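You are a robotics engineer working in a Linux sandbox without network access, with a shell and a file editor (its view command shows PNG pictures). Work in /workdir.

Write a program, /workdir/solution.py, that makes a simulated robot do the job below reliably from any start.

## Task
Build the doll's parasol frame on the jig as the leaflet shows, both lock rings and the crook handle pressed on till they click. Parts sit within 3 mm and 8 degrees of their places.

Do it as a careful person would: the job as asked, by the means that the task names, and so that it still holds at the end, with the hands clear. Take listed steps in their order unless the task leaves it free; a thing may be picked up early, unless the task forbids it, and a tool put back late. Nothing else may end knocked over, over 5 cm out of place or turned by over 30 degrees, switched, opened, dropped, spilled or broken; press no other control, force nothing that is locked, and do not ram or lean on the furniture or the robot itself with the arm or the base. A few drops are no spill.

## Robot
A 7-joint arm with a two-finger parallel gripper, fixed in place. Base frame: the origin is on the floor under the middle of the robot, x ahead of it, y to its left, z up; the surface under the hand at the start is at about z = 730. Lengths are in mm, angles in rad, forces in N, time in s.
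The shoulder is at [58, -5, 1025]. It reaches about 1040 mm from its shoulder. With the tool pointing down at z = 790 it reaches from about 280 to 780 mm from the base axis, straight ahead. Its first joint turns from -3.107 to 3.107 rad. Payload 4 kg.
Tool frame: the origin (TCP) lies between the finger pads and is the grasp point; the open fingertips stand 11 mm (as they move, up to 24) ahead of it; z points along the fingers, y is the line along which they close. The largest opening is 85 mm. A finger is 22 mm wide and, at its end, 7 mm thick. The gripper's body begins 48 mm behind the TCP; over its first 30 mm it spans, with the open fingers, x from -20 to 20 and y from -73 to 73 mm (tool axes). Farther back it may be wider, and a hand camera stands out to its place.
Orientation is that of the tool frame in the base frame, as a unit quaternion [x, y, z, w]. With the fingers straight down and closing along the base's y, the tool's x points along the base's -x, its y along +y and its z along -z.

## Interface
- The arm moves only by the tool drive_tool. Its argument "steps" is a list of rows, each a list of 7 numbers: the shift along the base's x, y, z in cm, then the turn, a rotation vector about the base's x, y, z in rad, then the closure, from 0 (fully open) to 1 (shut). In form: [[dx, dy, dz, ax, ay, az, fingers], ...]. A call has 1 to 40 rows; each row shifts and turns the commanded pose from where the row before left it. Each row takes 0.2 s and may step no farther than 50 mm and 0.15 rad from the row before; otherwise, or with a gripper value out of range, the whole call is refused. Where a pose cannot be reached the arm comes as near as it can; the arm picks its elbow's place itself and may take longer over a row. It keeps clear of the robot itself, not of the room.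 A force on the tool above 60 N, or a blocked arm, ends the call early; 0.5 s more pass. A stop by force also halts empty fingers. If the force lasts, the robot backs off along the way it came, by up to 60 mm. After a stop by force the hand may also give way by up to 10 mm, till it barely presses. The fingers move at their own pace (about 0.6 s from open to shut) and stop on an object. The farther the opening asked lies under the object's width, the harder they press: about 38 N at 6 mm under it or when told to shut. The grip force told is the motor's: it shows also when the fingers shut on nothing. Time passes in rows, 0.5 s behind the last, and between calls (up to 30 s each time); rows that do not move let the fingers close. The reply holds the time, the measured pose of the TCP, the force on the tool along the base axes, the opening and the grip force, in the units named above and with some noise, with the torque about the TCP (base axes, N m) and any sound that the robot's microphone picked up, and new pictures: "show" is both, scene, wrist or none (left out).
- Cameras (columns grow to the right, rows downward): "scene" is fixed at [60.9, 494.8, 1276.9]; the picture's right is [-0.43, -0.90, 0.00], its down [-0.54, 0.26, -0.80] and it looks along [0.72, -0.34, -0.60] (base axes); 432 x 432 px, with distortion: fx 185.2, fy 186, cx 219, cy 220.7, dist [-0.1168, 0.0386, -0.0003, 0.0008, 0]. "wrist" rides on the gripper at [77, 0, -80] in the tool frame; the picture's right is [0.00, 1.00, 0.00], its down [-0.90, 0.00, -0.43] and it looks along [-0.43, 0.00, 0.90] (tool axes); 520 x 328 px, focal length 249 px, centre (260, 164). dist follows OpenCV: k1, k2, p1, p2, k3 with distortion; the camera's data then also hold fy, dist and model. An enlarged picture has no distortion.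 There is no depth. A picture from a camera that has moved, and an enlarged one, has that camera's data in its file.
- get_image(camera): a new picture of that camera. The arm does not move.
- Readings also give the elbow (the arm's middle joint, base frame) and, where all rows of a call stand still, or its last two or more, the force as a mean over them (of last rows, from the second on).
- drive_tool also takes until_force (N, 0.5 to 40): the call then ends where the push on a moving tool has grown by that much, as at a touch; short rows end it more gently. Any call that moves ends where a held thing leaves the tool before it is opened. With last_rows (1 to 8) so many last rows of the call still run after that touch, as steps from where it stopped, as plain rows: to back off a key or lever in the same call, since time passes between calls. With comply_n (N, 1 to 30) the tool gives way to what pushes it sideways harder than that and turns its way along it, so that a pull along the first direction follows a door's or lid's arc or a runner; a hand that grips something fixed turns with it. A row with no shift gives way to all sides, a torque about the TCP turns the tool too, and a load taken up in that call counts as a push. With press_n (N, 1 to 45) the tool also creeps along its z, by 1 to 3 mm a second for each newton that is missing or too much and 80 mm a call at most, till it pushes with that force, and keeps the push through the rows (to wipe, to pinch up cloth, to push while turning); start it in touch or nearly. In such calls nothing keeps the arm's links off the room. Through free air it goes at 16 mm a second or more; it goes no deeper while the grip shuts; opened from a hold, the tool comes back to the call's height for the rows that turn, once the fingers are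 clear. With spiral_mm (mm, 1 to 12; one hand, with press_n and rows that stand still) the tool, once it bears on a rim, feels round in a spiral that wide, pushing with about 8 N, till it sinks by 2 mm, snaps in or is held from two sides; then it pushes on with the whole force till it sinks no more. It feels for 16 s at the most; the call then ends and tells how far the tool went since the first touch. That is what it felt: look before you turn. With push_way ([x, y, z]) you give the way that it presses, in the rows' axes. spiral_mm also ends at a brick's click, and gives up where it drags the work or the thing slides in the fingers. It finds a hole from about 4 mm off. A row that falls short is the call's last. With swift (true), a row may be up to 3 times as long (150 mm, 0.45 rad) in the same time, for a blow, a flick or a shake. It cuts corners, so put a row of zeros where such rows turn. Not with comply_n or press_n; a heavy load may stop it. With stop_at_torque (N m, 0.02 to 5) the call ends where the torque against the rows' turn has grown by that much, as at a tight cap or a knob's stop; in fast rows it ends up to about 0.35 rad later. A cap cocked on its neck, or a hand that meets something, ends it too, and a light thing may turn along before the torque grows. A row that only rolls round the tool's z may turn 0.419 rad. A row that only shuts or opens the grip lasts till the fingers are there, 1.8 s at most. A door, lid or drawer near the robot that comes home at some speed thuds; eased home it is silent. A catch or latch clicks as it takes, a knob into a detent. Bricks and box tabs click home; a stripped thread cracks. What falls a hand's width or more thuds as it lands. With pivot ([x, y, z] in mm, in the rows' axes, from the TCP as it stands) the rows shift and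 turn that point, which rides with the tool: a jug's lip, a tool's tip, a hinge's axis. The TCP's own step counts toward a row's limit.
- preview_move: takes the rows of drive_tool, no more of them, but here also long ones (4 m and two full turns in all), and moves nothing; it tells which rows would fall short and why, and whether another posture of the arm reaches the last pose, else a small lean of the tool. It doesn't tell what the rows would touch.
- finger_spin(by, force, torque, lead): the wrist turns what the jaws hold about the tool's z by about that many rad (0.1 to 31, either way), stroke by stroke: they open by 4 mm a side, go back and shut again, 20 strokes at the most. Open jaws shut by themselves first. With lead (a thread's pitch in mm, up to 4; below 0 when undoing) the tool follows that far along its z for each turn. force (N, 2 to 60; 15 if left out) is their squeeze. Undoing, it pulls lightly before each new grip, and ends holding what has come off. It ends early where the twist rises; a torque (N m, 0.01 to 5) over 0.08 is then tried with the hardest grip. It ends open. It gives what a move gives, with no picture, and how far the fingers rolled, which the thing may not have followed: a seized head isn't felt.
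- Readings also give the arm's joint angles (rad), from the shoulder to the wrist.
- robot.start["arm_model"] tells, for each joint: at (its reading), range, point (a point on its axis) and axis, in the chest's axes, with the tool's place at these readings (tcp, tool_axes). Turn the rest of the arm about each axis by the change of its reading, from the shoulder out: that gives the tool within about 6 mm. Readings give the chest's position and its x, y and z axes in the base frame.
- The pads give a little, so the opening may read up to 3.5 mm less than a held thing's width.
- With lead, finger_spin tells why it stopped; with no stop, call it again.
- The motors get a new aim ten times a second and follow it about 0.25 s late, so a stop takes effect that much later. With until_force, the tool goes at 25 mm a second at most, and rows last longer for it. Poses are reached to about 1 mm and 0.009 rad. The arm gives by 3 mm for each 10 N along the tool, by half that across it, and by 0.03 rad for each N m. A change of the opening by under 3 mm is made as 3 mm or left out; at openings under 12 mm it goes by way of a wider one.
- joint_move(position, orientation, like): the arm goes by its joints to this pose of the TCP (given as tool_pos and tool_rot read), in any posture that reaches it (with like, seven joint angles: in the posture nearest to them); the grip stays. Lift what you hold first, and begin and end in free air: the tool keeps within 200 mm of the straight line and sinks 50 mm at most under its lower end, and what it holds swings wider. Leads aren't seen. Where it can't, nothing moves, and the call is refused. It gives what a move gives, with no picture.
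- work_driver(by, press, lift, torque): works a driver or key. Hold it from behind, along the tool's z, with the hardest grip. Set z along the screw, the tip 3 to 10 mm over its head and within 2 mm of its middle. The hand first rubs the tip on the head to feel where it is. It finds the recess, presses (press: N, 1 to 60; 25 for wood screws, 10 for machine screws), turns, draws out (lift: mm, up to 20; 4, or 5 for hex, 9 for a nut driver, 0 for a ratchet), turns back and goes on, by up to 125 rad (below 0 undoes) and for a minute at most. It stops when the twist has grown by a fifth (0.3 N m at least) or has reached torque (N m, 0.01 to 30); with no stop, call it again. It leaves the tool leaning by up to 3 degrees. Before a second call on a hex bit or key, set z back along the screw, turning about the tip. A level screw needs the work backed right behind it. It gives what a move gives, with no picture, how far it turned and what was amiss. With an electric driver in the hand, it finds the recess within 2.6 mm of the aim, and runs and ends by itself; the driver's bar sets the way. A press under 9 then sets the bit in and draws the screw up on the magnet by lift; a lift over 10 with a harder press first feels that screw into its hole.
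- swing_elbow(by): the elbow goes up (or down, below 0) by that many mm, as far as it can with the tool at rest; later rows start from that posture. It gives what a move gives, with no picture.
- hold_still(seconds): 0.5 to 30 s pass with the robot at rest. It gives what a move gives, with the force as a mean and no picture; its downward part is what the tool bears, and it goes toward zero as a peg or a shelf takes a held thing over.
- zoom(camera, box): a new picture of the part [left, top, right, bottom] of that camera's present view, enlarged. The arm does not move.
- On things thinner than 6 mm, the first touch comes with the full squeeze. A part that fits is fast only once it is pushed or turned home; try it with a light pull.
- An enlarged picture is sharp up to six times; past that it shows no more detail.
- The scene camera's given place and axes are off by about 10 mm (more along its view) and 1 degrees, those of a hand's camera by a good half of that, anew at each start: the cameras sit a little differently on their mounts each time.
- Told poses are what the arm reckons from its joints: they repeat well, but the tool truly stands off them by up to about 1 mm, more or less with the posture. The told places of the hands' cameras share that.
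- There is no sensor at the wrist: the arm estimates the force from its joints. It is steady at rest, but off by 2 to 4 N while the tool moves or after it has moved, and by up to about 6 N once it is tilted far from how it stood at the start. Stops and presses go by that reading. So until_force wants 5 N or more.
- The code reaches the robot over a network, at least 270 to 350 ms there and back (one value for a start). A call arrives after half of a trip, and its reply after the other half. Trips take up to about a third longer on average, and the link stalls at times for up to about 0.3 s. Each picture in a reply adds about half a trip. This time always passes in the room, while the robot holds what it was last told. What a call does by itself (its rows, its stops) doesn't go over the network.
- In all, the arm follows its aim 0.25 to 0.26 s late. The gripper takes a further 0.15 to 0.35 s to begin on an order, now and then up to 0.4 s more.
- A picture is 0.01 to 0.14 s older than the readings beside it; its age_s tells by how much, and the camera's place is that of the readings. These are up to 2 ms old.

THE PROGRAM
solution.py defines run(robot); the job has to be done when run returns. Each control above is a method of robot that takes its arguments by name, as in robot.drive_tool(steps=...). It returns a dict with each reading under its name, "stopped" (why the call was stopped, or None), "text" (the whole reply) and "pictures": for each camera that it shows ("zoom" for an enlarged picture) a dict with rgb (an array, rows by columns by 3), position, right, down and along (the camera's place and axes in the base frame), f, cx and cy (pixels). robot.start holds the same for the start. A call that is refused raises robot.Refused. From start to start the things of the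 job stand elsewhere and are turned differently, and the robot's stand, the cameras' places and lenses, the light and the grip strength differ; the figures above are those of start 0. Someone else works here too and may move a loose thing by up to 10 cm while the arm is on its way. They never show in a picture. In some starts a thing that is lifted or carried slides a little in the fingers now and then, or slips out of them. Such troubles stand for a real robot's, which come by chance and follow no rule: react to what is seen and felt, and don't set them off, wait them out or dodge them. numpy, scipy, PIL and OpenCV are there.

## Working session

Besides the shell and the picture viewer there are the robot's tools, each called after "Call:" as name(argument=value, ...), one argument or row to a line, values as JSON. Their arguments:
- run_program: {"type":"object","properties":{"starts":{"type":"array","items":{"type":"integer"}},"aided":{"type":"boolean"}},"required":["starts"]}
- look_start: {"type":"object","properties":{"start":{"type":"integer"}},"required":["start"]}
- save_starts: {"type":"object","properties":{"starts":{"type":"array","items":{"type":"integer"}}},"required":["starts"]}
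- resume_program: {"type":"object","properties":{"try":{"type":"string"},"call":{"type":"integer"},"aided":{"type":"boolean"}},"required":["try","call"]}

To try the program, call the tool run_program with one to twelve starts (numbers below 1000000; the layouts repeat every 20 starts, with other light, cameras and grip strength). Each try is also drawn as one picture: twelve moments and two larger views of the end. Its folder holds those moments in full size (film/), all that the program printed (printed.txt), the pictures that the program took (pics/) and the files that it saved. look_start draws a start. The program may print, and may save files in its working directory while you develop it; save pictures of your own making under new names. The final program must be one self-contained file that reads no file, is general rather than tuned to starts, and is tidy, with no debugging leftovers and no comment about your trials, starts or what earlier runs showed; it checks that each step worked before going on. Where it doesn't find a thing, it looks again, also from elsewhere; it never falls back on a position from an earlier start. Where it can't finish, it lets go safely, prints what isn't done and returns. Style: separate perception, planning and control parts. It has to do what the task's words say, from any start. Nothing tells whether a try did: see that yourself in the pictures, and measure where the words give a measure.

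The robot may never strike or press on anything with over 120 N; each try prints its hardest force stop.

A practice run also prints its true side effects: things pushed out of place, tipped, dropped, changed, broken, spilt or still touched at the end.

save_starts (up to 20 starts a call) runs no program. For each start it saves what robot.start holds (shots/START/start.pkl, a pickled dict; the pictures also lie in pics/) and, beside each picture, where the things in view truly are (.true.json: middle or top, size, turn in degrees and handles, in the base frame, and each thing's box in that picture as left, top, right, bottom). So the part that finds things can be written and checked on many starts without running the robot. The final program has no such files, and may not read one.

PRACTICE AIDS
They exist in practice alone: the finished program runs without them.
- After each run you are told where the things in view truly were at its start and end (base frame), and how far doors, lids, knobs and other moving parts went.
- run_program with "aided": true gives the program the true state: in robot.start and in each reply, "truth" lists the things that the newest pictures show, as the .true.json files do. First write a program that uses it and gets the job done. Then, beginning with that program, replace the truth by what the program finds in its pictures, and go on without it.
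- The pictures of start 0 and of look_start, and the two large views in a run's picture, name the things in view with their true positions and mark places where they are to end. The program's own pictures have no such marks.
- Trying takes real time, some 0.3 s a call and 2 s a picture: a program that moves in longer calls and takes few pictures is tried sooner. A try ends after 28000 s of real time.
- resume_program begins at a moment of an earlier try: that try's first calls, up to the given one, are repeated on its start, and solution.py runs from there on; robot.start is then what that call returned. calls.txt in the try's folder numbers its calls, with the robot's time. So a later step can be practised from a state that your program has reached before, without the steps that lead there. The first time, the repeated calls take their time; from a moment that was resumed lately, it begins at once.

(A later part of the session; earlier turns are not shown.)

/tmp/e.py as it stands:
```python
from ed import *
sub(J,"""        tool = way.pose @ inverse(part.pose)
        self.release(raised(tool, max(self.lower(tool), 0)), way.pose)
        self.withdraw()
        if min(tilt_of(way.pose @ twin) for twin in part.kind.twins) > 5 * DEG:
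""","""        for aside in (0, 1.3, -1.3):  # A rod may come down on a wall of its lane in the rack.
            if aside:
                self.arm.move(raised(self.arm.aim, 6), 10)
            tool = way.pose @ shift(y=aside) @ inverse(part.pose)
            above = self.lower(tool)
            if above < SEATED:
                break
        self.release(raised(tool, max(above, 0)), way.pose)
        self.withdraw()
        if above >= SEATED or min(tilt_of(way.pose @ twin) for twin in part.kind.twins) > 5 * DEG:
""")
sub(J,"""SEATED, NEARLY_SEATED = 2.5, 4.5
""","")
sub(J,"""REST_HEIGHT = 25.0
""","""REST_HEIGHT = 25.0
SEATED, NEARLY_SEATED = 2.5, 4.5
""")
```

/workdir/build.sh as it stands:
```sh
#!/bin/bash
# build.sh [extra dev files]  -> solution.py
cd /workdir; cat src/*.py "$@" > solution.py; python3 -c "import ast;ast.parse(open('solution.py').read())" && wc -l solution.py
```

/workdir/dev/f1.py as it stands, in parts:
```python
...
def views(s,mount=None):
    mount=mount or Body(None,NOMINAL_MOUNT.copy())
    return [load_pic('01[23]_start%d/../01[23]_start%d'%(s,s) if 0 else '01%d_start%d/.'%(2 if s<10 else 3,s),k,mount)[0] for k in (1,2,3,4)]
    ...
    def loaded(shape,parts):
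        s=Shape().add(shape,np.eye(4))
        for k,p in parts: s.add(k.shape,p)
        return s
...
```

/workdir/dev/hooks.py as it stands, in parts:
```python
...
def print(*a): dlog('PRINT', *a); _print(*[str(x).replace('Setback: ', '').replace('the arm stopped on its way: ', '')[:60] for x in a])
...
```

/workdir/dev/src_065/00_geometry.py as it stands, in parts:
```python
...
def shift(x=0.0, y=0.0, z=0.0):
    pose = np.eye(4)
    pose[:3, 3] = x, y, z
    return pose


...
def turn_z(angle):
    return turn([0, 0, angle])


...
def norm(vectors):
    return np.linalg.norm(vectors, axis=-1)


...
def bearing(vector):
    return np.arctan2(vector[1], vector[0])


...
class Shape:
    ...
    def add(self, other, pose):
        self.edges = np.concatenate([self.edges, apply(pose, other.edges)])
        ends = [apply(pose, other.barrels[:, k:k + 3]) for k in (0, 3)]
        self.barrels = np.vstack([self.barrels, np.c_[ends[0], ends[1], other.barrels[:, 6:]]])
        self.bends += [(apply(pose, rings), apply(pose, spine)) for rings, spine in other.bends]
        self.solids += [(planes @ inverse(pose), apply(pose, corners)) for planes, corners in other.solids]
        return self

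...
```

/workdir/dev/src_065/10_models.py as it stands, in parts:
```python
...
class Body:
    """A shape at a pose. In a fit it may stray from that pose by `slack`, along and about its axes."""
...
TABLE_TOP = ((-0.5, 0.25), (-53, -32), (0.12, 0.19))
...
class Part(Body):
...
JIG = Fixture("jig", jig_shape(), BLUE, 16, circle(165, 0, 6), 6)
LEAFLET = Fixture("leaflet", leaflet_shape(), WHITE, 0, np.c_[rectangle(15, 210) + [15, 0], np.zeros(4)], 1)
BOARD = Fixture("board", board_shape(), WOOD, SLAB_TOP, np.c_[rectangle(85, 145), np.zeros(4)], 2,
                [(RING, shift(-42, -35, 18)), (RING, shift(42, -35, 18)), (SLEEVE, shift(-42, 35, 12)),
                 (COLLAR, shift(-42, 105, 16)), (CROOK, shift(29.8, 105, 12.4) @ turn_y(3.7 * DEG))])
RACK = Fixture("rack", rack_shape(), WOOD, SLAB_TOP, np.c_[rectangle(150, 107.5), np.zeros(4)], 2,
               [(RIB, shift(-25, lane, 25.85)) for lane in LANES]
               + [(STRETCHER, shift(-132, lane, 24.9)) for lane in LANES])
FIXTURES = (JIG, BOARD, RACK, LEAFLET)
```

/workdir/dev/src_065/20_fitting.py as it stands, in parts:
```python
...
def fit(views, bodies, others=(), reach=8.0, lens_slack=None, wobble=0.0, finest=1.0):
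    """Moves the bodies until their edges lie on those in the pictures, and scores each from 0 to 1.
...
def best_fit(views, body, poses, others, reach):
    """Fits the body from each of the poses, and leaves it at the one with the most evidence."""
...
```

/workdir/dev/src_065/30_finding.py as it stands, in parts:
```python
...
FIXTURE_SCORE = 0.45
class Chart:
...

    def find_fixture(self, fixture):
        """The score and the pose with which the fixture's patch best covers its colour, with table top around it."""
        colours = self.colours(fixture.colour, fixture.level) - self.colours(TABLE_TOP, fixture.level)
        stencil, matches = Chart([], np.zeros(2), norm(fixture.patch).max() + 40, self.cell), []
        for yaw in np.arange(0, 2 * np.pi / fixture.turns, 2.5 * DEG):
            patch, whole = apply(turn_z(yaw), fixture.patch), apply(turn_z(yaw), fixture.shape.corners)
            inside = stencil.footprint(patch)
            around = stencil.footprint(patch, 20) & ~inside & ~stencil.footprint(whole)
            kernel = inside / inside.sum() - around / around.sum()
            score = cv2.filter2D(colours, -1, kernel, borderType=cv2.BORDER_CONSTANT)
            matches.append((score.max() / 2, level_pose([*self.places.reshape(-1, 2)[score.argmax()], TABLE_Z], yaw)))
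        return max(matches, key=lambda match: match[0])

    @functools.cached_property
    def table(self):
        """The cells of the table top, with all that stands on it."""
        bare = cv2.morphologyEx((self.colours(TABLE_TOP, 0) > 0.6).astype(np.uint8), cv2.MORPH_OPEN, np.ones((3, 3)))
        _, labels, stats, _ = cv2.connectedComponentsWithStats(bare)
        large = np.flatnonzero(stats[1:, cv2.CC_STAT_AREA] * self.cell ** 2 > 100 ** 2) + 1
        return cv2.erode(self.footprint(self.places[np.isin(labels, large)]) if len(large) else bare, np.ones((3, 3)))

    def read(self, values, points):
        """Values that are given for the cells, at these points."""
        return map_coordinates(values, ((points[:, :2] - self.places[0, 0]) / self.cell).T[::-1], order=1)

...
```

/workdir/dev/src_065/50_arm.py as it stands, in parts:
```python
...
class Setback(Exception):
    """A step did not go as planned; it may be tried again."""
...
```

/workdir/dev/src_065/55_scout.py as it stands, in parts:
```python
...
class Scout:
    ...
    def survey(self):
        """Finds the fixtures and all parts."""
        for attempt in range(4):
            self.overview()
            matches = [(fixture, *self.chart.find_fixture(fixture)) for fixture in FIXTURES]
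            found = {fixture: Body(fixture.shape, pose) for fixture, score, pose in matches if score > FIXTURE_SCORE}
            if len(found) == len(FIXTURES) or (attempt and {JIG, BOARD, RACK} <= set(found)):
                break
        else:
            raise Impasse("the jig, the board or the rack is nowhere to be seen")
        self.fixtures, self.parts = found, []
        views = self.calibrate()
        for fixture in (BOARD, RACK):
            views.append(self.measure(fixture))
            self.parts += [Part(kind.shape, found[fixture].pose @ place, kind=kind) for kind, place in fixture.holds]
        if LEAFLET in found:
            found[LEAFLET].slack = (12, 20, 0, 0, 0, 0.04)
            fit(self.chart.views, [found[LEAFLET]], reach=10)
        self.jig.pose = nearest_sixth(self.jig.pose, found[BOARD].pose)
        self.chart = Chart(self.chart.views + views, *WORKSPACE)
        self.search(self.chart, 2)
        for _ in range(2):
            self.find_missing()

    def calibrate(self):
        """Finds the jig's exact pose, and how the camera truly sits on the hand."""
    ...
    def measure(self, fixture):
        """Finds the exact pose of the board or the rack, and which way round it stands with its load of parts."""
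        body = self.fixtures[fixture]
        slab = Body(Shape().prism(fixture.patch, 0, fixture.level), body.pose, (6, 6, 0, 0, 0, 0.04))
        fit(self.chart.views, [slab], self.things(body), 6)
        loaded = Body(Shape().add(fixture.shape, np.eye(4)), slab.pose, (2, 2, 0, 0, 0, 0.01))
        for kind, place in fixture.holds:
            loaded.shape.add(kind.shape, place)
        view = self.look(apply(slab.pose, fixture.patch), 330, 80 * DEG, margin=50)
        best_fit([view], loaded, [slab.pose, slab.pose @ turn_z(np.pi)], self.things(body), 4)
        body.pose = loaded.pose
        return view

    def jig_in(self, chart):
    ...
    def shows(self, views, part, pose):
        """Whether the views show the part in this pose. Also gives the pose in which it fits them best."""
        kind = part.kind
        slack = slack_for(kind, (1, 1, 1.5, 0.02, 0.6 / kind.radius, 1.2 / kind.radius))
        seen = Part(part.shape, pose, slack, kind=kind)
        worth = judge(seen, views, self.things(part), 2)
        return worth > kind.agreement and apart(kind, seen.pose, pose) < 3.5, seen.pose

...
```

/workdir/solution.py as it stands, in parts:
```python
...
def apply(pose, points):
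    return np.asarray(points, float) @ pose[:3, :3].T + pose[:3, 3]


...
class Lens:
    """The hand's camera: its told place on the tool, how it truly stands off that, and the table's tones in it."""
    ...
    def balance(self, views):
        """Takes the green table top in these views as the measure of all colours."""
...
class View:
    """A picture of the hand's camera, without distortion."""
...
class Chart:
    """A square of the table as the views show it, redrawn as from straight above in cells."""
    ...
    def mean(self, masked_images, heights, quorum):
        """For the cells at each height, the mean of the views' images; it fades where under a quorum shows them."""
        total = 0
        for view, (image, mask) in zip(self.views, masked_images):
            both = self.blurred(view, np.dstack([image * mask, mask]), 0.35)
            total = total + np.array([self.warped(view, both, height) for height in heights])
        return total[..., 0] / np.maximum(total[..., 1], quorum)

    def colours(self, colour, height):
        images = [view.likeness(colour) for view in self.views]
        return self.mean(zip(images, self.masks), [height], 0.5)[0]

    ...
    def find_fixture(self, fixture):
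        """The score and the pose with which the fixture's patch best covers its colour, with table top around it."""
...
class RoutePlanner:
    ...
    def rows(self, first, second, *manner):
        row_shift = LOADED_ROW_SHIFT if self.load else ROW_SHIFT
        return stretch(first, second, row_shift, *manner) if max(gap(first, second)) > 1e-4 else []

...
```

```bash
cd /workdir && for f in runs/*/log.txt; do s=$(grep -E 'fit[0-9]+ measure|best measure' $f | head -4 | sed -E 's/.*body ([0-9.]+) d.*/\1/' | tr '\n' ' '); [ -n "$s" ] && echo "$(dirname $f | cut -d/ -f2) $s"; done | sort -k5,5n | awk 'NR<=16 || NR%15==0' | paste - - ; echo; ls -d runs/*/v007.pkl | wc -l; ls -d runs/*/pics/002_wrist.png 2>/dev/null | wc -l;  ls runs/068_start289/pics | head -8; cat runs/068_start289/pics/002_wrist.json | head -c 900; grep -n -E "^(WOOD|TABLE_TOP|BLUE|BAMBOO)" src/*.py; sed -n '10,29p;43,99p' src/20_fitting.py; grep -n -A16 'def picture' src/50_arm.py
```

```text
015_start4 fit3 measure body score 0.81 d [ 5.26 -2.2   0.    0.    0.    0.05] spread [0.08 0.14 0.   0.   0.   0.04] fit4 measure best body score 0.73 ev 13.4 d [  -0.25    0.24    0.     -0.     -0.   -180.  ] mid [502.84 199.92 730.  ] tilt 0 | 0.37/3.3/0 0.73/13.4/0 fit5 measure body score 0.84 d [-2.03  6.22  0.    0.    0.    0.71] spread [0.13 0.08 0.   0.   0.   0.04] fit6 measure best body score 0.78 ev 24.2 d [-0.53  0.23  0.    0.    0.    0.11] mid [ 88.25 646.6  730.  ] tilt 0 | 0.78/24.2/0 0.48/10.4/0 	019_start0 fit3 measure body score 0.83 d [1.   0.94 0.   0.   0.   0.42] spread [0.08 0.13 0.   0.   0.   0.05] fit4 measure best body score 0.74 ev 13.7 d [ -0.57   1.25   0.     0.     0.   179.8 ] mid [ 547.82 -164.59  730.  ] tilt 0 | 0.37/3.4/0 0.74/13.7/0 fit5 measure body score 0.82 d [-3.56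  1.73  0.    0.    0.    0.74] spread [0.12 0.09 0.   0.   0.   0.05] fit6 measure best body score 0.79 ev 24.8 d [ 0.27 -0.38  0.    0.    0.   -0.14] mid [531.62 426.06 730.  ] tilt 0 | 0.79/24.8/0 0.48/10.5/0 
019_start10 fit3 measure body score 0.82 d [6.55 4.24 0.   0.   0.   0.17] spread [0.08 0.13 0.   0.   0.   0.05] fit4 measure best body score 0.73 ev 13.5 d [  0.07  -0.71   0.     0.     0.   179.8 ] mid [ 546.47 -113.37  730.  ] tilt 0 | 0.37/3.5/0 0.73/13.5/0 fit5 measure body score 0.78 d [ 8.22 -4.08  0.    0.    0.    0.94] spread [0.13 0.11 0.   0.   0.   0.06] fit6 measure best body score 0.79 ev 25.5 d [ -0.31  -0.22   0.     0.     0.   179.98] mid [542.72 495.3  730.  ] tilt 0 | 0.48/10.8/0 0.79/25.5/0 	019_start3 fit3 measure body score 0.83 d [ 3.81 -8.34  0.    0.    0.   -0.06] spread [0.09 0.13 0.   0.   0.   0.06] fit4 measure best body score 0.73 ev 13.3 d [  0.45  -0.6    0.     0.     0.   180.  ] mid [573.3  269.33 730.  ] tilt 0 | 0.37/3.2/0 0.73/13.3/0 fit5 measure body score 0.76 d [6.9  5.24 0.   0.   0.   2.56] spread [0.12 0.1  0.   0.   0.   0.05] fit6 measure best body score 0.77 ev 23.9 d [-0.42  0.43  0.    0.    0.   -0.05] mid [159.45 703.57 730.  ] tilt 0 | 0.77/23.9/0 0.48/10.5/0 
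019_start7 fit3 measure body score 0.73 d [1.09 0.1  0.   0.   0.   0.54] spread [0.1  0.15 0.   0.   0.   0.06] fit4 measure best body score 0.69 ev 12.1 d [  0.48  -1.47   0.     0.     0.   180.01] mid [609.58 222.04 730.  ] tilt 0 | 0.33/2.1/0 0.69/12.1/0 fit5 measure body score 0.71 d [0.46 5.99 0.   0.   0.   0.19] spread [0.12 0.08 0.   0.   0.   0.05] fit6 measure best body score 0.71 ev 21.3 d [-0.71  0.75  0.    0.    0.    0.09] mid [190.06 649.58 730.  ] tilt 0 | 0.71/21.3/0 0.42/7.7/0 	069_start289 0.77 0.67 0.42 0.12 
069_start291 0.86 0.73 0.55 0.12 	060_start248 0.68 0.67 0.72 0.68 
038_start156 0.81 0.69 0.75 0.70 	022_start7 0.70 0.70 0.73 0.71 
027_start7 0.69 0.69 0.74 0.71 	032_start117 0.77 0.70 0.72 0.71 
032_start113 0.76 0.71 0.76 0.72 	037_start120 0.79 0.71 0.76 0.72 
037_start126 0.78 0.71 0.78 0.72 	037_start134 0.77 0.70 0.73 0.72 
061_start256 0.83 0.71 0.78 0.73 	042_start186 0.81 0.72 0.80 0.75 
023_start15 0.84 0.74 0.84 0.77 	022_start17 0.81 0.74 0.79 0.78 
058_start231 0.84 0.72 0.84 0.78 	037_start133 0.84 0.73 0.82 0.79 
042_start199 0.84 0.74 0.85 0.80 	

136
131
000_scene.json
000_scene.png
000_wrist.json
000_wrist.png
002_wrist.json
002_wrist.png
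005_wrist.json
005_wrist.png
{"position": [-200.3, 501.7, 1255.0], "right": [-0.3052, 0.9523, -0.003], "down": [0.9522, 0.3052, 0.0098], "along": [0.0103, 0.0001, -0.9999], "f": 249.1, "cx": 260.0, "cy": 164.0, "age_s": 0.045}src/10_models.py:255:TABLE_TOP = ((-0.5, 0.25), (-53, -32), (0.12, 0.19))
src/10_models.py:256:WOOD = ((-1.0, 0.35), (26, 37), (0.33, 0.48))
src/10_models.py:257:BAMBOO = ((-0.9, 0.6), (14, 22), (0.3, 0.6))
src/10_models.py:258:BLUE = ((-0.8, 0.0), (-143, -127), (0.2, 0.35))
FINGER_MARGIN = 1.0
SAMPLES_PER_VIEW = 60
CHANCE_SCORE = 0.25


class Lens:
    """The hand's camera: its told place on the tool, how it truly stands off that, and the table's tones in it."""

    def __init__(self):
        self.told_places = []
        self.pose = np.eye(4)
        self.table_places = self.table_tones = None

    @property
    def told(self):
        return nudged(NOMINAL_MOUNT, np.median(self.told_places, 0))

    def note(self, tool, picture):
        self.told_places.append(twist_between(tool @ NOMINAL_MOUNT, told_camera(picture)))

    def tones_at(self, places):
        """The table top's tones round these places; the light's strength and cast differ from place to place."""
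        weights = (cdist(places, self.table_places, "sqeuclidean") + 150 ** 2) ** -3
        return weights @ self.table_tones / weights.sum(1, keepdims=True)


def pixel_grid(size, count):
    """The middles of a picture's tiles, so many each way."""
    return np.dstack(np.meshgrid(*((np.arange(count) + 0.5) * length / count - PIXEL_MIDDLE for length in size)))


def told_camera(picture):
    pose = shift(*picture["position"])
    pose[:3, :3] = Rotation.from_matrix(np.c_[picture["right"], picture["down"], picture["along"]]).as_matrix()
    return pose


class View:
    """A picture of the hand's camera, without distortion."""

    def __init__(self, picture, lens, opening):
        self.focal, self.centre = picture["f"], np.array([picture["cx"], picture["cy"]], float)
        self.matrix = np.vstack([np.c_[self.focal * np.eye(2), self.centre - PIXEL_MIDDLE], UP])
        self.rgb = np.ascontiguousarray(picture["rgb"])
        if picture.get("dist") is not None and np.any(picture["dist"]):
            bent = self.matrix @ np.diag([1, picture.get("fy", self.focal) / self.focal, 1])
            self.rgb = cv2.undistort(self.rgb, bent, np.asarray(picture["dist"], float), None, self.matrix)
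        self.size = np.array(self.rgb.shape[1::-1])
        self.lens, self.tool = lens, told_camera(picture) @ inverse(lens.told)
        self.mount = lens.told
        self.fingers = [Body(shape(round(opening)), np.eye(4), in_hand=True) for shape in (pads_shape, links_shape)]
        self.tone = cv2.GaussianBlur(np.sqrt(self.rgb.astype(np.float32) + 6), (0, 0), 0.8)
        self.noise = 0.02 + float(np.median(norm(np.diff(self.tone[::4], axis=1))))
        self._likeness = {}

    @property
    def camera(self):
        return self.tool @ self.mount @ self.lens.pose

    @property
    def eye(self):
        return self.camera[:3, 3]

    @property
    def logs(self):
        """Logarithms of each pixel's brightness, and of its red and its blue over its green."""
        red, green, blue = np.log(cv2.GaussianBlur(self.rgb.astype(np.float32), (0, 0), 0.6) + 4).transpose(2, 0, 1)
        return np.dstack([(red + green + blue) / 3, red - green, blue - green])

    def tint(self):
        """Each pixel's brightness against the table top, and its hue and chroma with the light's cast taken out."""
        tones = self.lens.tones_at(self.on_table(pixel_grid(self.size, 12)).reshape(-1, 3)).reshape(12, 12, 3)
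        brightness, red, blue = (self.logs - cv2.resize(tones.astype(np.float32), tuple(self.size))).transpose(2, 0, 1)
        redness, yellowness = red - TABLE_CAST, TABLE_CAST - blue
        return brightness, np.arctan2(redness, yellowness), np.hypot(redness, yellowness)

106:    def picture(self, points=None, margin=6.0):
107-        """A picture from the hand's camera, enlarged to show these points with a margin (mm) round them."""
108-        box = None if points is None else self._box(np.atleast_2d(points), margin)
109-        reply = self.robot.get_image(camera="wrist") if box is None else self.robot.zoom(camera="wrist", box=box)
110-        picture = reply["pictures"]["wrist" if box is None else "zoom"]
111-        self.lens.note(self.pose, picture)
112-        view = View(picture, self.lens, self.opening)
113-        drift = twist_between(self.aim, view.tool)
114-        self.aim = nudged(self.aim, np.clip(norm(drift[:3]) / 4, 0.5, 1) * drift)
115-        return view
116-
117-    def _box(self, points, margin):
118-        whole = self.robot.start["pictures"]["wrist"]
119-        size = np.array(whole["rgb"].shape[1::-1], float)
120-        local = apply(inverse(self.aim @ self.lens.told @ self.lens.pose), points)
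121-        depth = np.maximum(local[:, 2:], 30)
122-        pixels = [whole["cx"], whole["cy"]] + whole["f"] * local[:, :2] / depth
```

```bash
cd /workdir && cat > dev/fx.py <<'E'
import sys, glob, json, os, pickle, importlib.util, numpy as np, cv2
os.environ['OMP_NUM_THREADS']='1'
from PIL import Image
def load(path='/workdir/solution.py'):
    spec=importlib.util.spec_from_file_location('sol',path); m=importlib.util.module_from_spec(spec); sys.modules['sol']=m; spec.loader.exec_module(m); return m
def views_of(S, d, n=7, first=0):
    fs=sorted([f for f in glob.glob(d+'/pics/*_wrist.png') if not f.endswith('000_wrist.png')], key=lambda p:int(os.path.basename(p).split('_')[0]))[first:first+n]
    lens=S.Lens(); lens.told_places.append(np.zeros(6)); V=[]
    for f in fs:
        p=json.load(open(f[:-4]+'.json')); p['rgb']=np.array(Image.open(f).convert('RGB'))
        if abs(p['position'][2]-1255)>15: continue
        V.append(S.View(p,lens,85))
    lens.balance(V); return V
if __name__=='__main__':
    S=load(); rows=[]
    for d in sys.argv[1:]:
        V=views_of(S,'runs/'+d); C=S.Chart(V,*S.WORKSPACE)
        rgb=np.dstack([C.mean([(v.rgb[...,k].astype(np.float32),m) for v,m in zip(V,C.masks)],[12],0.5)[0] for k in range(3)])
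        wood=C.colours(S.WOOD,12); top=C.colours(S.TABLE_TOP,12)
        ims=[rgb.astype(np.uint8).copy(), np.dstack([wood*255, top*160, 0*top]).astype(np.uint8).copy()]
        for fx in S.FIXTURES:
            s,p=C.find_fixture(fx); print(d,fx.name,round(s,2),p[:2,3])
            pts=np.round((S.apply(p,fx.patch)[:,:2]-C.places[0,0])/C.cell).astype(np.int32)
            cv2.polylines(ims[1],[cv2.convexHull(pts)],True,(255,255,255),1)
        rows.append(np.vstack([cv2.resize(i[50:300,60:290],None,fx=2,fy=2) for i in ims]))
    Image.fromarray(np.hstack(rows)).save('dev/s.png')
E
python3 dev/fx.py 068_start289 068_start291 065_start269; nproc
```

```text
068_start289 jig 0.81 [555. 175.]
068_start289 board 0.78 [ 550. -115.]
068_start289 rack 0.67 [ 550. -135.]
068_start289 leaflet 0.75 [805. -80.]
068_start291 jig 0.79 [305. 480.]
068_start291 board 0.82 [505. 270.]
068_start291 rack 0.71 [515. 265.]
068_start291 leaflet 0.73 [630. 530.]
065_start269 jig 0.82 [545. 165.]
065_start269 board 0.82 [ 540. -115.]
065_start269 rack 0.81 [550. 495.]
065_start269 leaflet 0.73 [790. -85.]
2
```

View /workdir/dev/s.png

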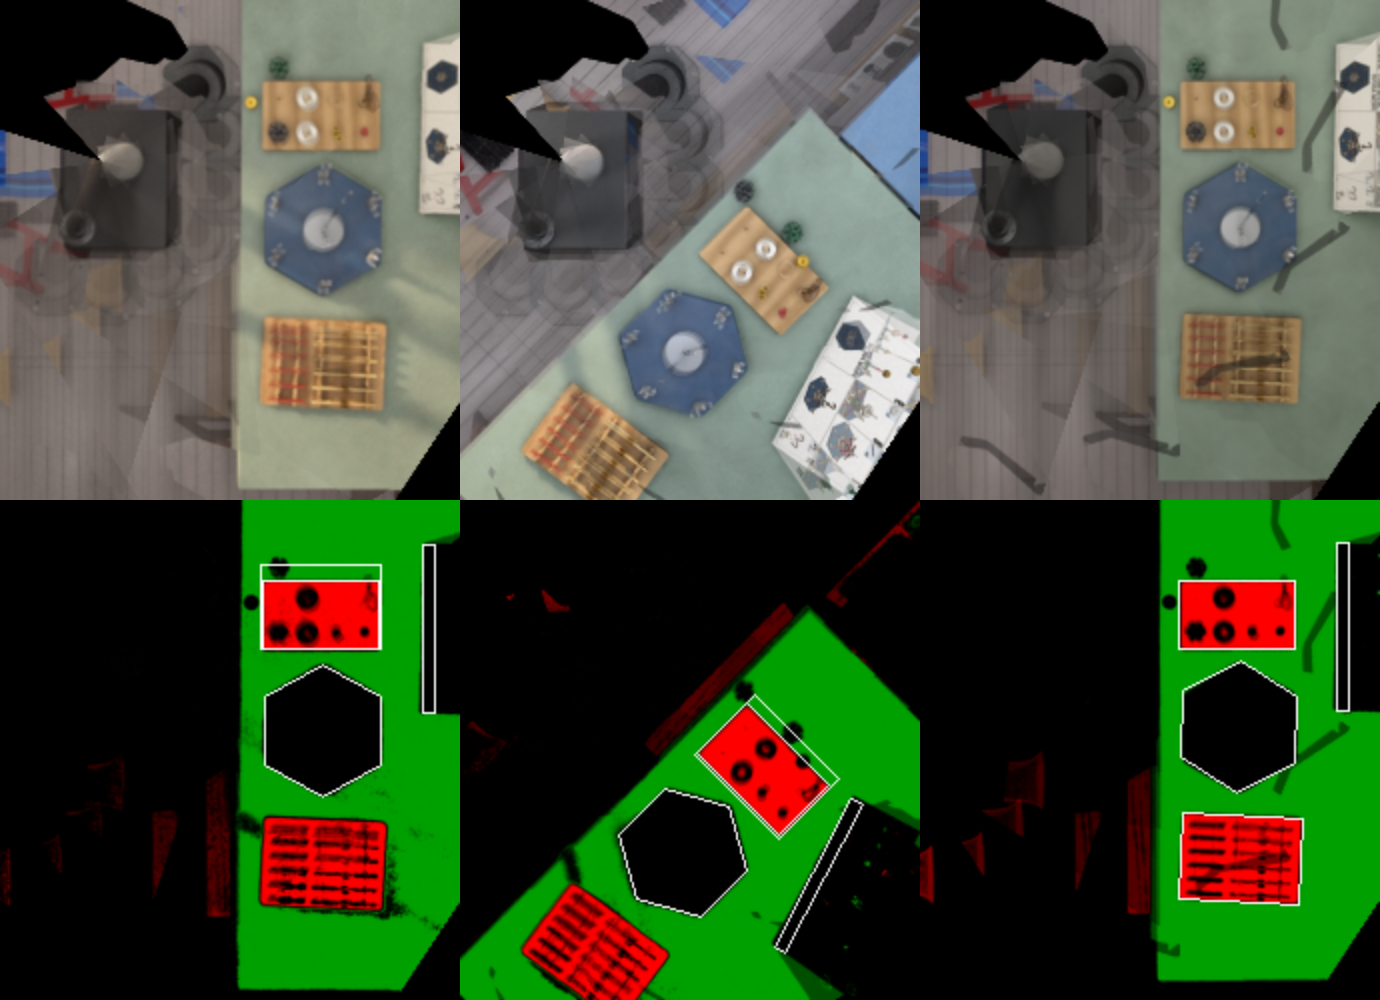

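```bash
cd /workdir && cat dev/ed.sh | head -20; dev/ed.sh <<'E'
sub(F, '''    def find_fixture(self, fixture):
        """The score and the pose with which the fixture's patch best covers its colour, with table top around it."""
        colours = self.colours(fixture.colour, fixture.level) - self.colours(TABLE_TOP, fixture.level)
''', '''    def find_fixture(self, fixture, taken=None):
        """The score and the pose with which the fixture's patch best covers its colour, with table top around it,
        away from a pose that is taken."""
        colours = self.colours(fixture.colour, fixture.level) - self.colours(TABLE_TOP, fixture.level)
        free = 1 if taken is None else norm(self.places - taken[:2, 3]) > 170
''')
sub(F, '''            score = cv2.filter2D(colours, -1, kernel, borderType=cv2.BORDER_CONSTANT)
''', '''            score = free * cv2.filter2D(colours, -1, kernel, borderType=cv2.BORDER_CONSTANT)
''')
sub(F, '''        return max(matches, key=lambda match: match[0])

    @functools.cached_property
    def table(self):''', '''        return max(matches, key=lambda match: match[0])

    def find_fixtures(self):
        """The fixtures that the chart shows. The board and the rack are of one wood, so they are matched as a pair."""
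        matches, pairs = {fixture: self.find_fixture(fixture) for fixture in FIXTURES}, []
        for first, second in ((BOARD, RACK), (RACK, BOARD)):
            pairs.append({first: matches[first], second: self.find_fixture(second, matches[first][1])})
        matches.update(max(pairs, key=lambda pair: pair[BOARD][0] + pair[RACK][0]))
        return {fixture: Body(fixture.shape, pose) for fixture, (score, pose) in matches.items()
                if score > FIXTURE_SCORE}

    @functools.cached_property
    def table(self):''')
sub(S, '''            matches = [(fixture, *self.chart.find_fixture(fixture)) for fixture in FIXTURES]
            found = {fixture: Body(fixture.shape, pose) for fixture, score, pose in matches if score > FIXTURE_SCORE}
''', '''            found = self.chart.find_fixtures()
''')
sub(S, '''        views = self.calibrate()
        for fixture in (BOARD, RACK):
            views.append(self.measure(fixture))
            self.parts += [Part(kind.shape, found[fixture].pose @ place, kind=kind) for kind, place in fixture.holds]
''', '''        views = [*self.calibrate(), self.measure(BOARD), self.measure(RACK)]
        for fixture in (BOARD, RACK):
            self.parts += [Part(kind.shape, found[fixture].pose @ place, kind=kind) for kind, place in fixture.holds]
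''')
sub(S, '''        body.pose = loaded.pose
        return view
''', '''        if loaded.score < FIXTURE_SCORE:
            raise Setback(f"the {fixture.name} doesn't look as it should")
        body.pose = loaded.pose
        return view
''')
E
grep -n -A3 '^def norm' src/00_geometry.py; cat src/*.py > dev/cand.py
cat > dev/fxall.py <<'E'
import sys; sys.path.insert(0,'/workdir/dev')
from fx import *
S=load('/workdir/dev/cand.py')
seen=set(); ds=[]
for d in sorted(glob.glob('runs/*_start*'),reverse=True):
    n=d.split('start')[1]
    if n in seen or not os.path.exists(d+'/pics/002_wrist.png'): continue
    seen.add(n); ds.append(d)
for d in ds[int(sys.argv[1])::2]:
    try:
        V=views_of(S,d)
        if len(V)<7: continue
        C=S.Chart(V,*S.WORKSPACE)
        m={f:C.find_fixture(f) for f in S.FIXTURES}; found=C.find_fixtures()
        b,r=found[S.BOARD].pose,found[S.RACK].pose
        sb,sr=C.find_fixture(S.BOARD,r)[0],C.find_fixture(S.RACK,b)[0]
        xb,xr=C.find_fixture(S.BOARD,b)[0],C.find_fixture(S.RACK,r)[0]
        j=C.find_fixture(S.JIG,m[S.JIG][1])[0]; l=C.find_fixture(S.LEAFLET,m[S.LEAFLET][1])[0]
        print(d[5:],'board %.2f rack %.2f swapped %.2f %.2f margin %.2f jig %.2f %.2f leaf %.2f %.2f'%(sb,sr,xb,xr,sb+sr-xb-xr,m[S.JIG][0],j,m[S.LEAFLET][0],l),'ok' if S.bearing(r[:3,3])>S.bearing(b[:3,3])+0.6 else 'WRONG',flush=True)
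    except Exception as e: print(d,'ERR',repr(e))
E
(timeout 560 python3 dev/fxall.py 0 > dev/fx0.txt &  timeout 560 python3 dev/fxall.py 1 > dev/fx1.txt; wait); cat dev/fx0.txt dev/fx1.txt > dev/fx.txt; wc -l dev/fx.txt; grep -c ' ok' dev/fx.txt; grep -v ' ok' dev/fx.txt | head; for k in 10 3 5 12 15; do echo "-- $k"; sort -k$k,${k}n dev/fx.txt | head -4; done; echo '-- rivals'; sort -k13,13nr dev/fx.txt | head -2;  sort -k16,16nr dev/fx.txt | head -3
```

```text
#!/bin/bash
# ed.sh < script : runs an edit script with the helpers
cd /workdir/dev && (echo "from ed import *"; cat) > /tmp/e.py && PYTHONPATH=/workdir/dev python3 /tmp/e.py
88:def norm(vectors):
89-    return np.linalg.norm(vectors, axis=-1)
90-
91-
109 dev/fx.txt
109
-- 10
037_start132 board 0.68 rack 0.74 swapped 0.52 0.66 margin 0.23 jig 0.73 0.32 leaf 0.77 0.47 ok
039_start169 board 0.67 rack 0.76 swapped 0.58 0.60 margin 0.26 jig 0.68 0.31 leaf 0.74 0.56 ok
046_start212 board 0.64 rack 0.72 swapped 0.47 0.62 margin 0.28 jig 0.74 0.30 leaf 0.75 0.42 ok
022_start1 board 0.78 rack 0.77 swapped 0.58 0.67 margin 0.31 jig 0.79 0.34 leaf 0.81 0.50 ok
-- 3
046_start212 board 0.64 rack 0.72 swapped 0.47 0.62 margin 0.28 jig 0.74 0.30 leaf 0.75 0.42 ok
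038_start147 board 0.66 rack 0.77 swapped 0.53 0.58 margin 0.32 jig 0.80 0.37 leaf 0.77 0.54 ok
039_start169 board 0.67 rack 0.76 swapped 0.58 0.60 margin 0.26 jig 0.68 0.31 leaf 0.74 0.56 ok
037_start132 board 0.68 rack 0.74 swapped 0.52 0.66 margin 0.23 jig 0.73 0.32 leaf 0.77 0.47 ok
-- 5
069_start289 board 0.78 rack 0.66 swapped 0.45 0.67 margin 0.31 jig 0.81 0.27 leaf 0.74 0.55 ok
069_start291 board 0.82 rack 0.68 swapped 0.44 0.71 margin 0.35 jig 0.79 0.28 leaf 0.73 0.43 ok
032_start106 board 0.75 rack 0.72 swapped 0.48 0.65 margin 0.35 jig 0.78 0.27 leaf 0.77 0.45 ok
046_start212 board 0.64 rack 0.72 swapped 0.47 0.62 margin 0.28 jig 0.74 0.30 leaf 0.75 0.42 ok
-- 12
039_start169 board 0.67 rack 0.76 swapped 0.58 0.60 margin 0.26 jig 0.68 0.31 leaf 0.74 0.56 ok
059_start241 board 0.70 rack 0.78 swapped 0.50 0.63 margin 0.34 jig 0.72 0.34 leaf 0.76 0.47 ok
037_start132 board 0.68 rack 0.74 swapped 0.52 0.66 margin 0.23 jig 0.73 0.32 leaf 0.77 0.47 ok
067_start284 board 0.71 rack 0.78 swapped 0.52 0.67 margin 0.31 jig 0.73 0.33 leaf 0.74 0.60 ok
-- 15
067_start285 board 0.77 rack 0.84 swapped 0.56 0.64 margin 0.41 jig 0.81 0.30 leaf 0.66 0.64 ok
067_start279 board 0.75 rack 0.77 swapped 0.56 0.60 margin 0.36 jig 0.77 0.34 leaf 0.69 0.57 ok
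025_start6 board 0.78 rack 0.84 swapped 0.55 0.63 margin 0.44 jig 0.82 0.29 leaf 0.70 0.47 ok
032_start108 board 0.75 rack 0.78 swapped 0.50 0.64 margin 0.39 jig 0.79 0.31 leaf 0.70 0.62 ok
-- rivals
027_start7 board 0.79 rack 0.82 swapped 0.56 0.67 margin 0.37 jig 0.84 0.38 leaf 0.82 0.57 ok
068_start287 board 0.74 rack 0.79 swapped 0.52 0.63 margin 0.38 jig 0.83 0.38 leaf 0.74 0.54 ok
026_start14 board 0.84 rack 0.84 swapped 0.56 0.67 margin 0.45 jig 0.83 0.30 leaf 0.76 0.67 ok
039_start174 board 0.82 rack 0.79 swapped 0.50 0.68 margin 0.44 jig 0.83 0.30 leaf 0.75 0.67 ok
032_start114 board 0.79 rack 0.79 swapped 0.54 0.65 margin 0.40 jig 0.78 0.31 leaf 0.74 0.66 ok
```

```bash
cd /workdir && cat > dev/lf.py <<'E'
import sys; sys.path.insert(0,'/workdir/dev')
from fx import *
S=load('/workdir/dev/cand.py'); np.set_printoptions(precision=0,suppress=True)
ims=[]
for d in sys.argv[1:]:
    V=views_of(S,'runs/'+d); C=S.Chart(V,*S.WORKSPACE); found=C.find_fixtures()
    jig=found[S.JIG]; jig.slack=(6,6,0,0,0,0.04); S.fit(V,[jig],reach=7,lens_slack=[6,6,10,0.012,0.012,0.012],wobble=0.4)
    a=C.find_fixture(S.LEAFLET); b=C.find_fixture(S.LEAFLET,a[1]); out=[]
    rgb=np.dstack([C.mean([(v.rgb[...,k].astype(np.float32),m) for v,m in zip(V,C.masks)],[0],0.5)[0] for k in range(3)]).astype(np.uint8).copy()
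    for (s,p),col in zip((a,b),((0,0,255),(255,0,0))):
        B=S.Body(S.LEAFLET.shape,p,(12,20,0,0,0,0.04)); S.fit(V,[B],reach=10)
        out.append('%.2f %s yaw %.0f edge %.2f ev %.1f'%(s,p[:2,3],np.degrees(S.bearing(p[:3,0])),B.score,B.evidence))
        pts=np.round((S.apply(p,S.LEAFLET.shape.corners)[:,:2]-C.places[0,0])/C.cell).astype(np.int32); cv2.polylines(rgb,[cv2.convexHull(pts)],True,col,1)
    print(d,' | '.join(out)); ims.append(rgb)
Image.fromarray(np.hstack(ims)).save('dev/s.png')
E
awk '{printf "%s %.2f\n",$1,$15-$16}' dev/fx.txt | sort -k2,2n | head -5 | tee /tmp/l; python3 dev/lf.py $(cut -d' ' -f1 /tmp/l); grep -h 'survey leaflet' runs/*/log.txt | sed -E 's/.*leaflet (score )?([0-9.]+) .*/\2/' | sort -n | head -8 | tr '\n' ' '; grep -n -A12 'def leaflet_shape' src/10_models.py; grep -n LEAFLET'\b' src/*.py | cut -c1-150
```

```text
067_start285 0.02
045_start205 0.05
032_start108 0.08
032_start114 0.08
039_start174 0.08
067_start285 0.65 [785. -60.] yaw 15 edge 0.71 ev 5.5 | 0.65 [930. 190.] yaw -78 edge 0.42 ev 1.6
045_start205 0.70 [785. -65.] yaw 12 edge 0.86 ev 7.2 | 0.67 [940. 180.] yaw -80 edge 0.41 ev 1.6
032_start108 0.75 [780. -45.] yaw 7 edge 0.91 ev 8.0 | 0.62 [940. 200.] yaw -80 edge 0.53 ev 2.5
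032_start114 0.73 [725. -80.] yaw 0 edge 0.89 ev 8.6 | 0.63 [930. 140.] yaw -88 edge 0.41 ev 1.5
039_start174 0.75 [730. -75.] yaw 2 edge 0.84 ev 8.3 | 0.66 [925. 155.] yaw -85 edge 0.32 ev 0.7
0.23 0.51 0.60 0.61 0.64 0.64 0.67 0.69 123:def leaflet_shape():
124-    """Origin in the middle of the sheet's lower edge, x towards its back."""
125-    sheet = np.array([[0, -210, 0], [145, -210, 265], [145, 210, 265], [0, 210, 0]], float)
126-    return Shape().loop(sheet).solid(np.vstack([sheet, [[193, -210, 0], [193, 210, 0]]]), False)
127-
128-
129-def fingertip(opening):
130-    """How far the fingertips stand ahead of the TCP."""
131-    return np.sqrt(57.15 ** 2 - (opening / 2 - 5.3) ** 2) - 32.45
132-
133-
134-@functools.cache
135-def pads_shape(opening):
src/10_models.py:418:LEAFLET = Fixture("leaflet", leaflet_shape(), WHITE, 0, np.c_[rectangle(15, 210) + [15, 0], np.zeros(4)], 1)
src/10_models.py:425:FIXTURES = (JIG, BOARD, RACK, LEAFLET)
src/55_scout.py:119:        if LEAFLET in found:
src/55_scout.py:120:            found[LEAFLET].slack = (12, 20, 0, 0, 0, 0.04)
src/55_scout.py:121:            fit(self.chart.views, [found[LEAFLET]], reach=10)
src/55_scout.py:226:            known = self.parts + [body for fixture, body in self.fixtures.items() if fixture is LEAFLET]
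```

View /workdir/dev/s.png

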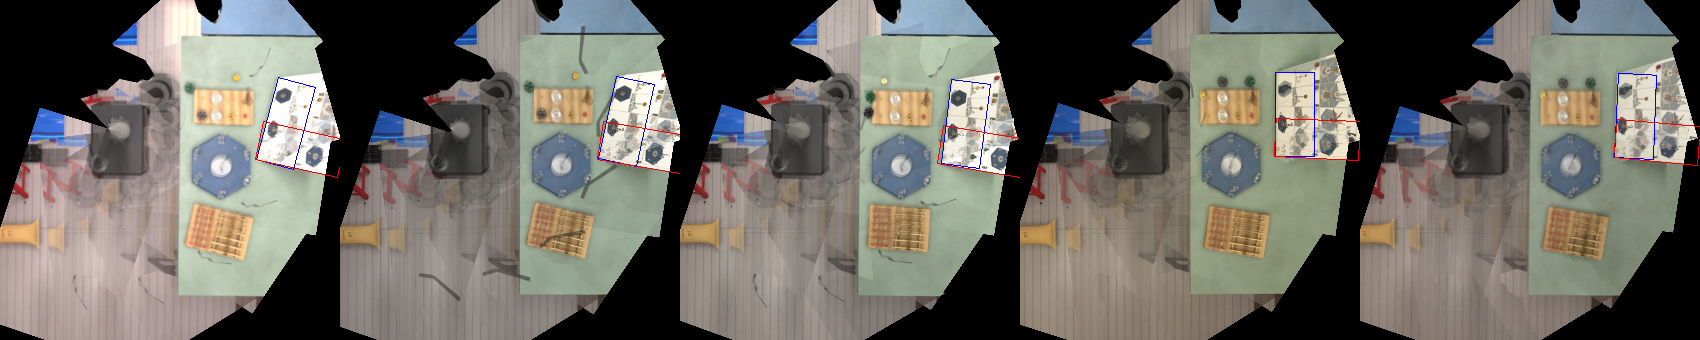

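```bash
cd /workdir && grep -E 'survey leaflet (score )?0\.[2-6]' runs/*/log.txt | cut -c1-150; dev/ed.sh <<'E'
sub(S, '''        if LEAFLET in found:
            found[LEAFLET].slack = (12, 20, 0, 0, 0, 0.04)
            fit(self.chart.views, [found[LEAFLET]], reach=10)
''', '''        if LEAFLET in found:
            self.measure_leaflet()
''')
sub(S, '''    def jig_in(self, chart):
''', '''    def measure_leaflet(self):
        """Finds the exact pose of the leaflet's stand; by colour alone, one of its sides may pass for its front."""
        leaflet = self.fixtures[LEAFLET]
        leaflet.slack, rival = (12, 20, 0, 0, 0, 0.04), self.chart.find_fixture(LEAFLET, leaflet.pose)[1]
        best_fit(self.chart.views, leaflet, [leaflet.pose, rival], [], 10)

    def jig_in(self, chart):
''')
E
cat src/*.py > dev/cand.py
cat > dev/lfall.py <<'E'
import sys; sys.path.insert(0,'/workdir/dev')
from fx import *
S=load('/workdir/dev/cand.py'); np.set_printoptions(precision=0,suppress=True)
for d in [l.split()[0] for l in open('dev/fx.txt')][int(sys.argv[1])::2]:
    V=views_of(S,'runs/'+d); C=S.Chart(V,*S.WORKSPACE)
    jig=S.Body(S.JIG.shape,C.find_fixture(S.JIG)[1],(6,6,0,0,0,0.04)); S.fit(V,[jig],reach=7,lens_slack=[6,6,10,0.012,0.012,0.012],wobble=0.4)
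    a=C.find_fixture(S.LEAFLET); b=C.find_fixture(S.LEAFLET,a[1])
    L=S.Body(S.LEAFLET.shape,a[1],(12,20,0,0,0,0.04)); G=S.best_fit(V,L,[a[1],b[1]],[],10)
    print(d,'%d colour %.2f %.2f edge %.2f %.2f ev %.1f %.1f margin %.1f jig %.2f'%(int(d.split('start')[1])%20,a[0],b[0],G[0].score,G[1].score,G[0].evidence,G[1].evidence,G[0].evidence-G[1].evidence,jig.score),L.pose[:2,3],'yaw %.0f'%np.degrees(S.bearing(L.pose[:3,0])),flush=True)
E
(timeout 560 python3 dev/lfall.py 0 > dev/fx0.txt &  timeout 560 python3 dev/lfall.py 1 > dev/fx1.txt; wait); cat dev/fx0.txt dev/fx1.txt > dev/lf.txt; wc -l < dev/lf.txt; sort -k13,13n dev/lf.txt | head -8; echo; sort -k7,7n dev/lf.txt | head -4; echo;  sort -k15,15n dev/lf.txt | head -3
```

```text
runs/019_start0/log.txt:fit7 survey leaflet score 0.60 d [ 6.36  0.5   0.    0.    0.   -0.46] spread [0.14 0.1  0.   0.   0.   0.05]
runs/019_start10/log.txt:fit7 survey leaflet score 0.51 d [ 3.25 -4.24  0.    0.    0.    2.01] spread [0.17 0.08 0.   0.   0.   0.06]
runs/022_start6/log.txt:fit5 survey leaflet 0.61 d [ 9.37 -4.32  0.    0.    0.    2.31]
runs/023_start6/log.txt:fit5 survey leaflet 0.64 d [ 8.68  0.22  0.    0.    0.   -0.19]
runs/025_start6/log.txt:fit5 survey leaflet 0.64 d [ 7.25  4.5   0.    0.    0.   -0.17]
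runs/037_start126/log.txt:fit5 survey leaflet 0.69 d [ 6.55 -6.54  0.    0.    0.   -0.14]
runs/037_start130/log.txt:fit5 survey leaflet 0.23 d [2.58 7.98 0.   0.   0.   5.17]
runs/039_start163/log.txt:fit5 survey leaflet 0.67 d [13.69 -9.62  0.    0.    0.   -0.7 ]
109
032_start105 5 colour 0.74 0.65 edge 0.66 0.48 ev 4.9 2.2 margin 2.6 jig 0.77 [784. -67.] yaw 14
068_start287 7 colour 0.76 0.53 edge 0.82 0.55 ev 6.0 2.7 margin 3.2 jig 0.77 [793. 426.] yaw 58
058_start207 7 colour 0.77 0.55 edge 0.78 0.53 ev 5.6 2.2 margin 3.4 jig 0.75 [795. 423.] yaw 58
063_start267 7 colour 0.76 0.56 edge 0.86 0.61 ev 6.4 2.8 margin 3.6 jig 0.79 [790. 432.] yaw 58
067_start283 3 colour 0.74 0.51 edge 0.62 0.30 ev 4.1 0.4 margin 3.7 jig 0.77 [726. 484.] yaw 31
059_start245 5 colour 0.73 0.63 edge 0.80 0.53 ev 6.4 2.5 margin 3.8 jig 0.80 [785. -60.] yaw 14
067_start285 5 colour 0.65 0.65 edge 0.71 0.42 ev 5.5 1.6 margin 3.8 jig 0.73 [784. -58.] yaw 14
037_start127 7 colour 0.78 0.52 edge 0.86 0.58 ev 6.5 2.5 margin 3.9 jig 0.77 [796. 422.] yaw 58

067_start283 3 colour 0.74 0.51 edge 0.62 0.30 ev 4.1 0.4 margin 3.7 jig 0.77 [726. 484.] yaw 31
032_start105 5 colour 0.74 0.65 edge 0.66 0.48 ev 4.9 2.2 margin 2.6 jig 0.77 [784. -67.] yaw 14
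025_start6 6 colour 0.70 0.46 edge 0.71 0.24 ev 5.7 -0.3 margin 5.9 jig 0.76 [ 850. -129.] yaw -8
067_start285 5 colour 0.65 0.65 edge 0.71 0.42 ev 5.5 1.6 margin 3.8 jig 0.73 [784. -58.] yaw 14

069_start289 9 colour 0.78 0.55 edge 0.86 0.31 ev 7.2 0.5 margin 6.6 jig 0.69 [799. -84.] yaw 1
038_start156 16 colour 0.76 0.45 edge 0.77 0.00 ev 7.0 -0.4 margin 7.3 jig 0.71 [684. 506.] yaw 49
046_start211 11 colour 0.76 0.43 edge 0.74 0.45 ev 6.6 2.2 margin 4.4 jig 0.71 [626. 522.] yaw 29
```

```bash
cd /workdir && grep -E 'start(130|10|190|290|270|250|210) ' dev/lf.txt; grep -o "leaflet', array([^)]*)" -r /dev/null; python3 - <<'E'
import sys; sys.path.insert(0,'/workdir/dev')
from fx import *
import time
S=load('/workdir/dev/cand.py'); np.set_printoptions(precision=0,suppress=True)
st=pickle.load(open('runs/037_start130/v020.pkl','rb'))['state']
for n,p,*_ in st:
    if n=='leaflet': print('logged',p[:2,3],np.degrees(S.bearing(p[:3,0])))
for d in ('037_start130','067_start283','032_start105'):
    V=views_of(S,'runs/'+d); C=S.Chart(V,*S.WORKSPACE)
    jig=S.Body(S.JIG.shape,C.find_fixture(S.JIG)[1],(6,6,0,0,0,0.04)); S.fit(V,[jig],reach=7,lens_slack=[6,6,10,0.012,0.012,0.012],wobble=0.4)
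    a=C.find_fixture(S.LEAFLET); print(d,a[0],a[1][:2,3],np.degrees(S.bearing(a[1][:3,0])))
    t=time.process_time()
    P=[a[1]@S.shift(x,y)@S.turn_z(r) for x,y,r in ((0,0,0),(12,0,0),(-12,0,0),(0,20,0),(0,-20,0),(0,0,.06),(0,0,-.06))]
    L=S.Body(S.LEAFLET.shape,a[1],(12,20,0,0,0,0.04)); G=S.best_fit(V,L,P,[],10)
    for g in G: print('   %.2f %.1f'%(g.score,g.evidence),g.pose[:2,3],'%.1f'%np.degrees(S.bearing(g.pose[:3,0])))
    print(time.process_time()-t)
E
```

```text
046_start210 10 colour 0.77 0.62 edge 0.85 0.38 ev 7.2 1.2 margin 6.0 jig 0.80 [782. -71.] yaw 12
068_start290 10 colour 0.77 0.64 edge 0.85 0.42 ev 7.1 1.6 margin 5.5 jig 0.82 [782. -67.] yaw 12
060_start250 10 colour 0.75 0.62 edge 0.79 0.35 ev 6.4 1.0 margin 5.4 jig 0.76 [782. -72.] yaw 12
logged [958. 174.] -74.83403199467303
037_start130 0.6232548 [780. -70.] 12.5
   0.80 6.6 [782. -71.] 11.6
   0.80 6.6 [782. -71.] 11.6
   0.80 6.6 [782. -71.] 11.6
   0.80 6.6 [782. -71.] 11.6
   0.80 6.6 [782. -71.] 11.6
   0.80 6.6 [782. -71.] 11.6
   0.80 6.6 [782. -71.] 11.6
0.16795766400000023
067_start283 0.7403593 [725. 490.] 29.999999999999996
   0.62 4.1 [726. 484.] 30.8
   0.70 4.9 [727. 488.] 29.2
   0.70 4.9 [727. 488.] 29.2
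   0.62 4.1 [726. 484.] 30.8
   0.70 4.9 [727. 488.] 29.2
   0.62 4.1 [726. 483.] 30.8
   0.70 4.9 [727. 488.] 29.2
0.1459588699999994
032_start105 0.7406271 [785. -65.] 12.5
   0.66 4.9 [784. -67.] 13.6
   0.66 4.9 [784. -67.] 13.6
   0.62 4.4 [780. -66.] 12.4
   0.66 4.9 [784. -67.] 13.6
   0.66 4.9 [784. -67.] 13.6
   0.66 4.9 [784. -67.] 13.6
   0.61 4.3 [780. -66.] 12.4
0.3546460619999996
```

```bash
cd /workdir && awk 'length>120' src/*.py; ./build.sh dev/hooks.py && rm -rf dev/src_070 && cp -r src dev/src_070
```

```text
3036 solution.py
```

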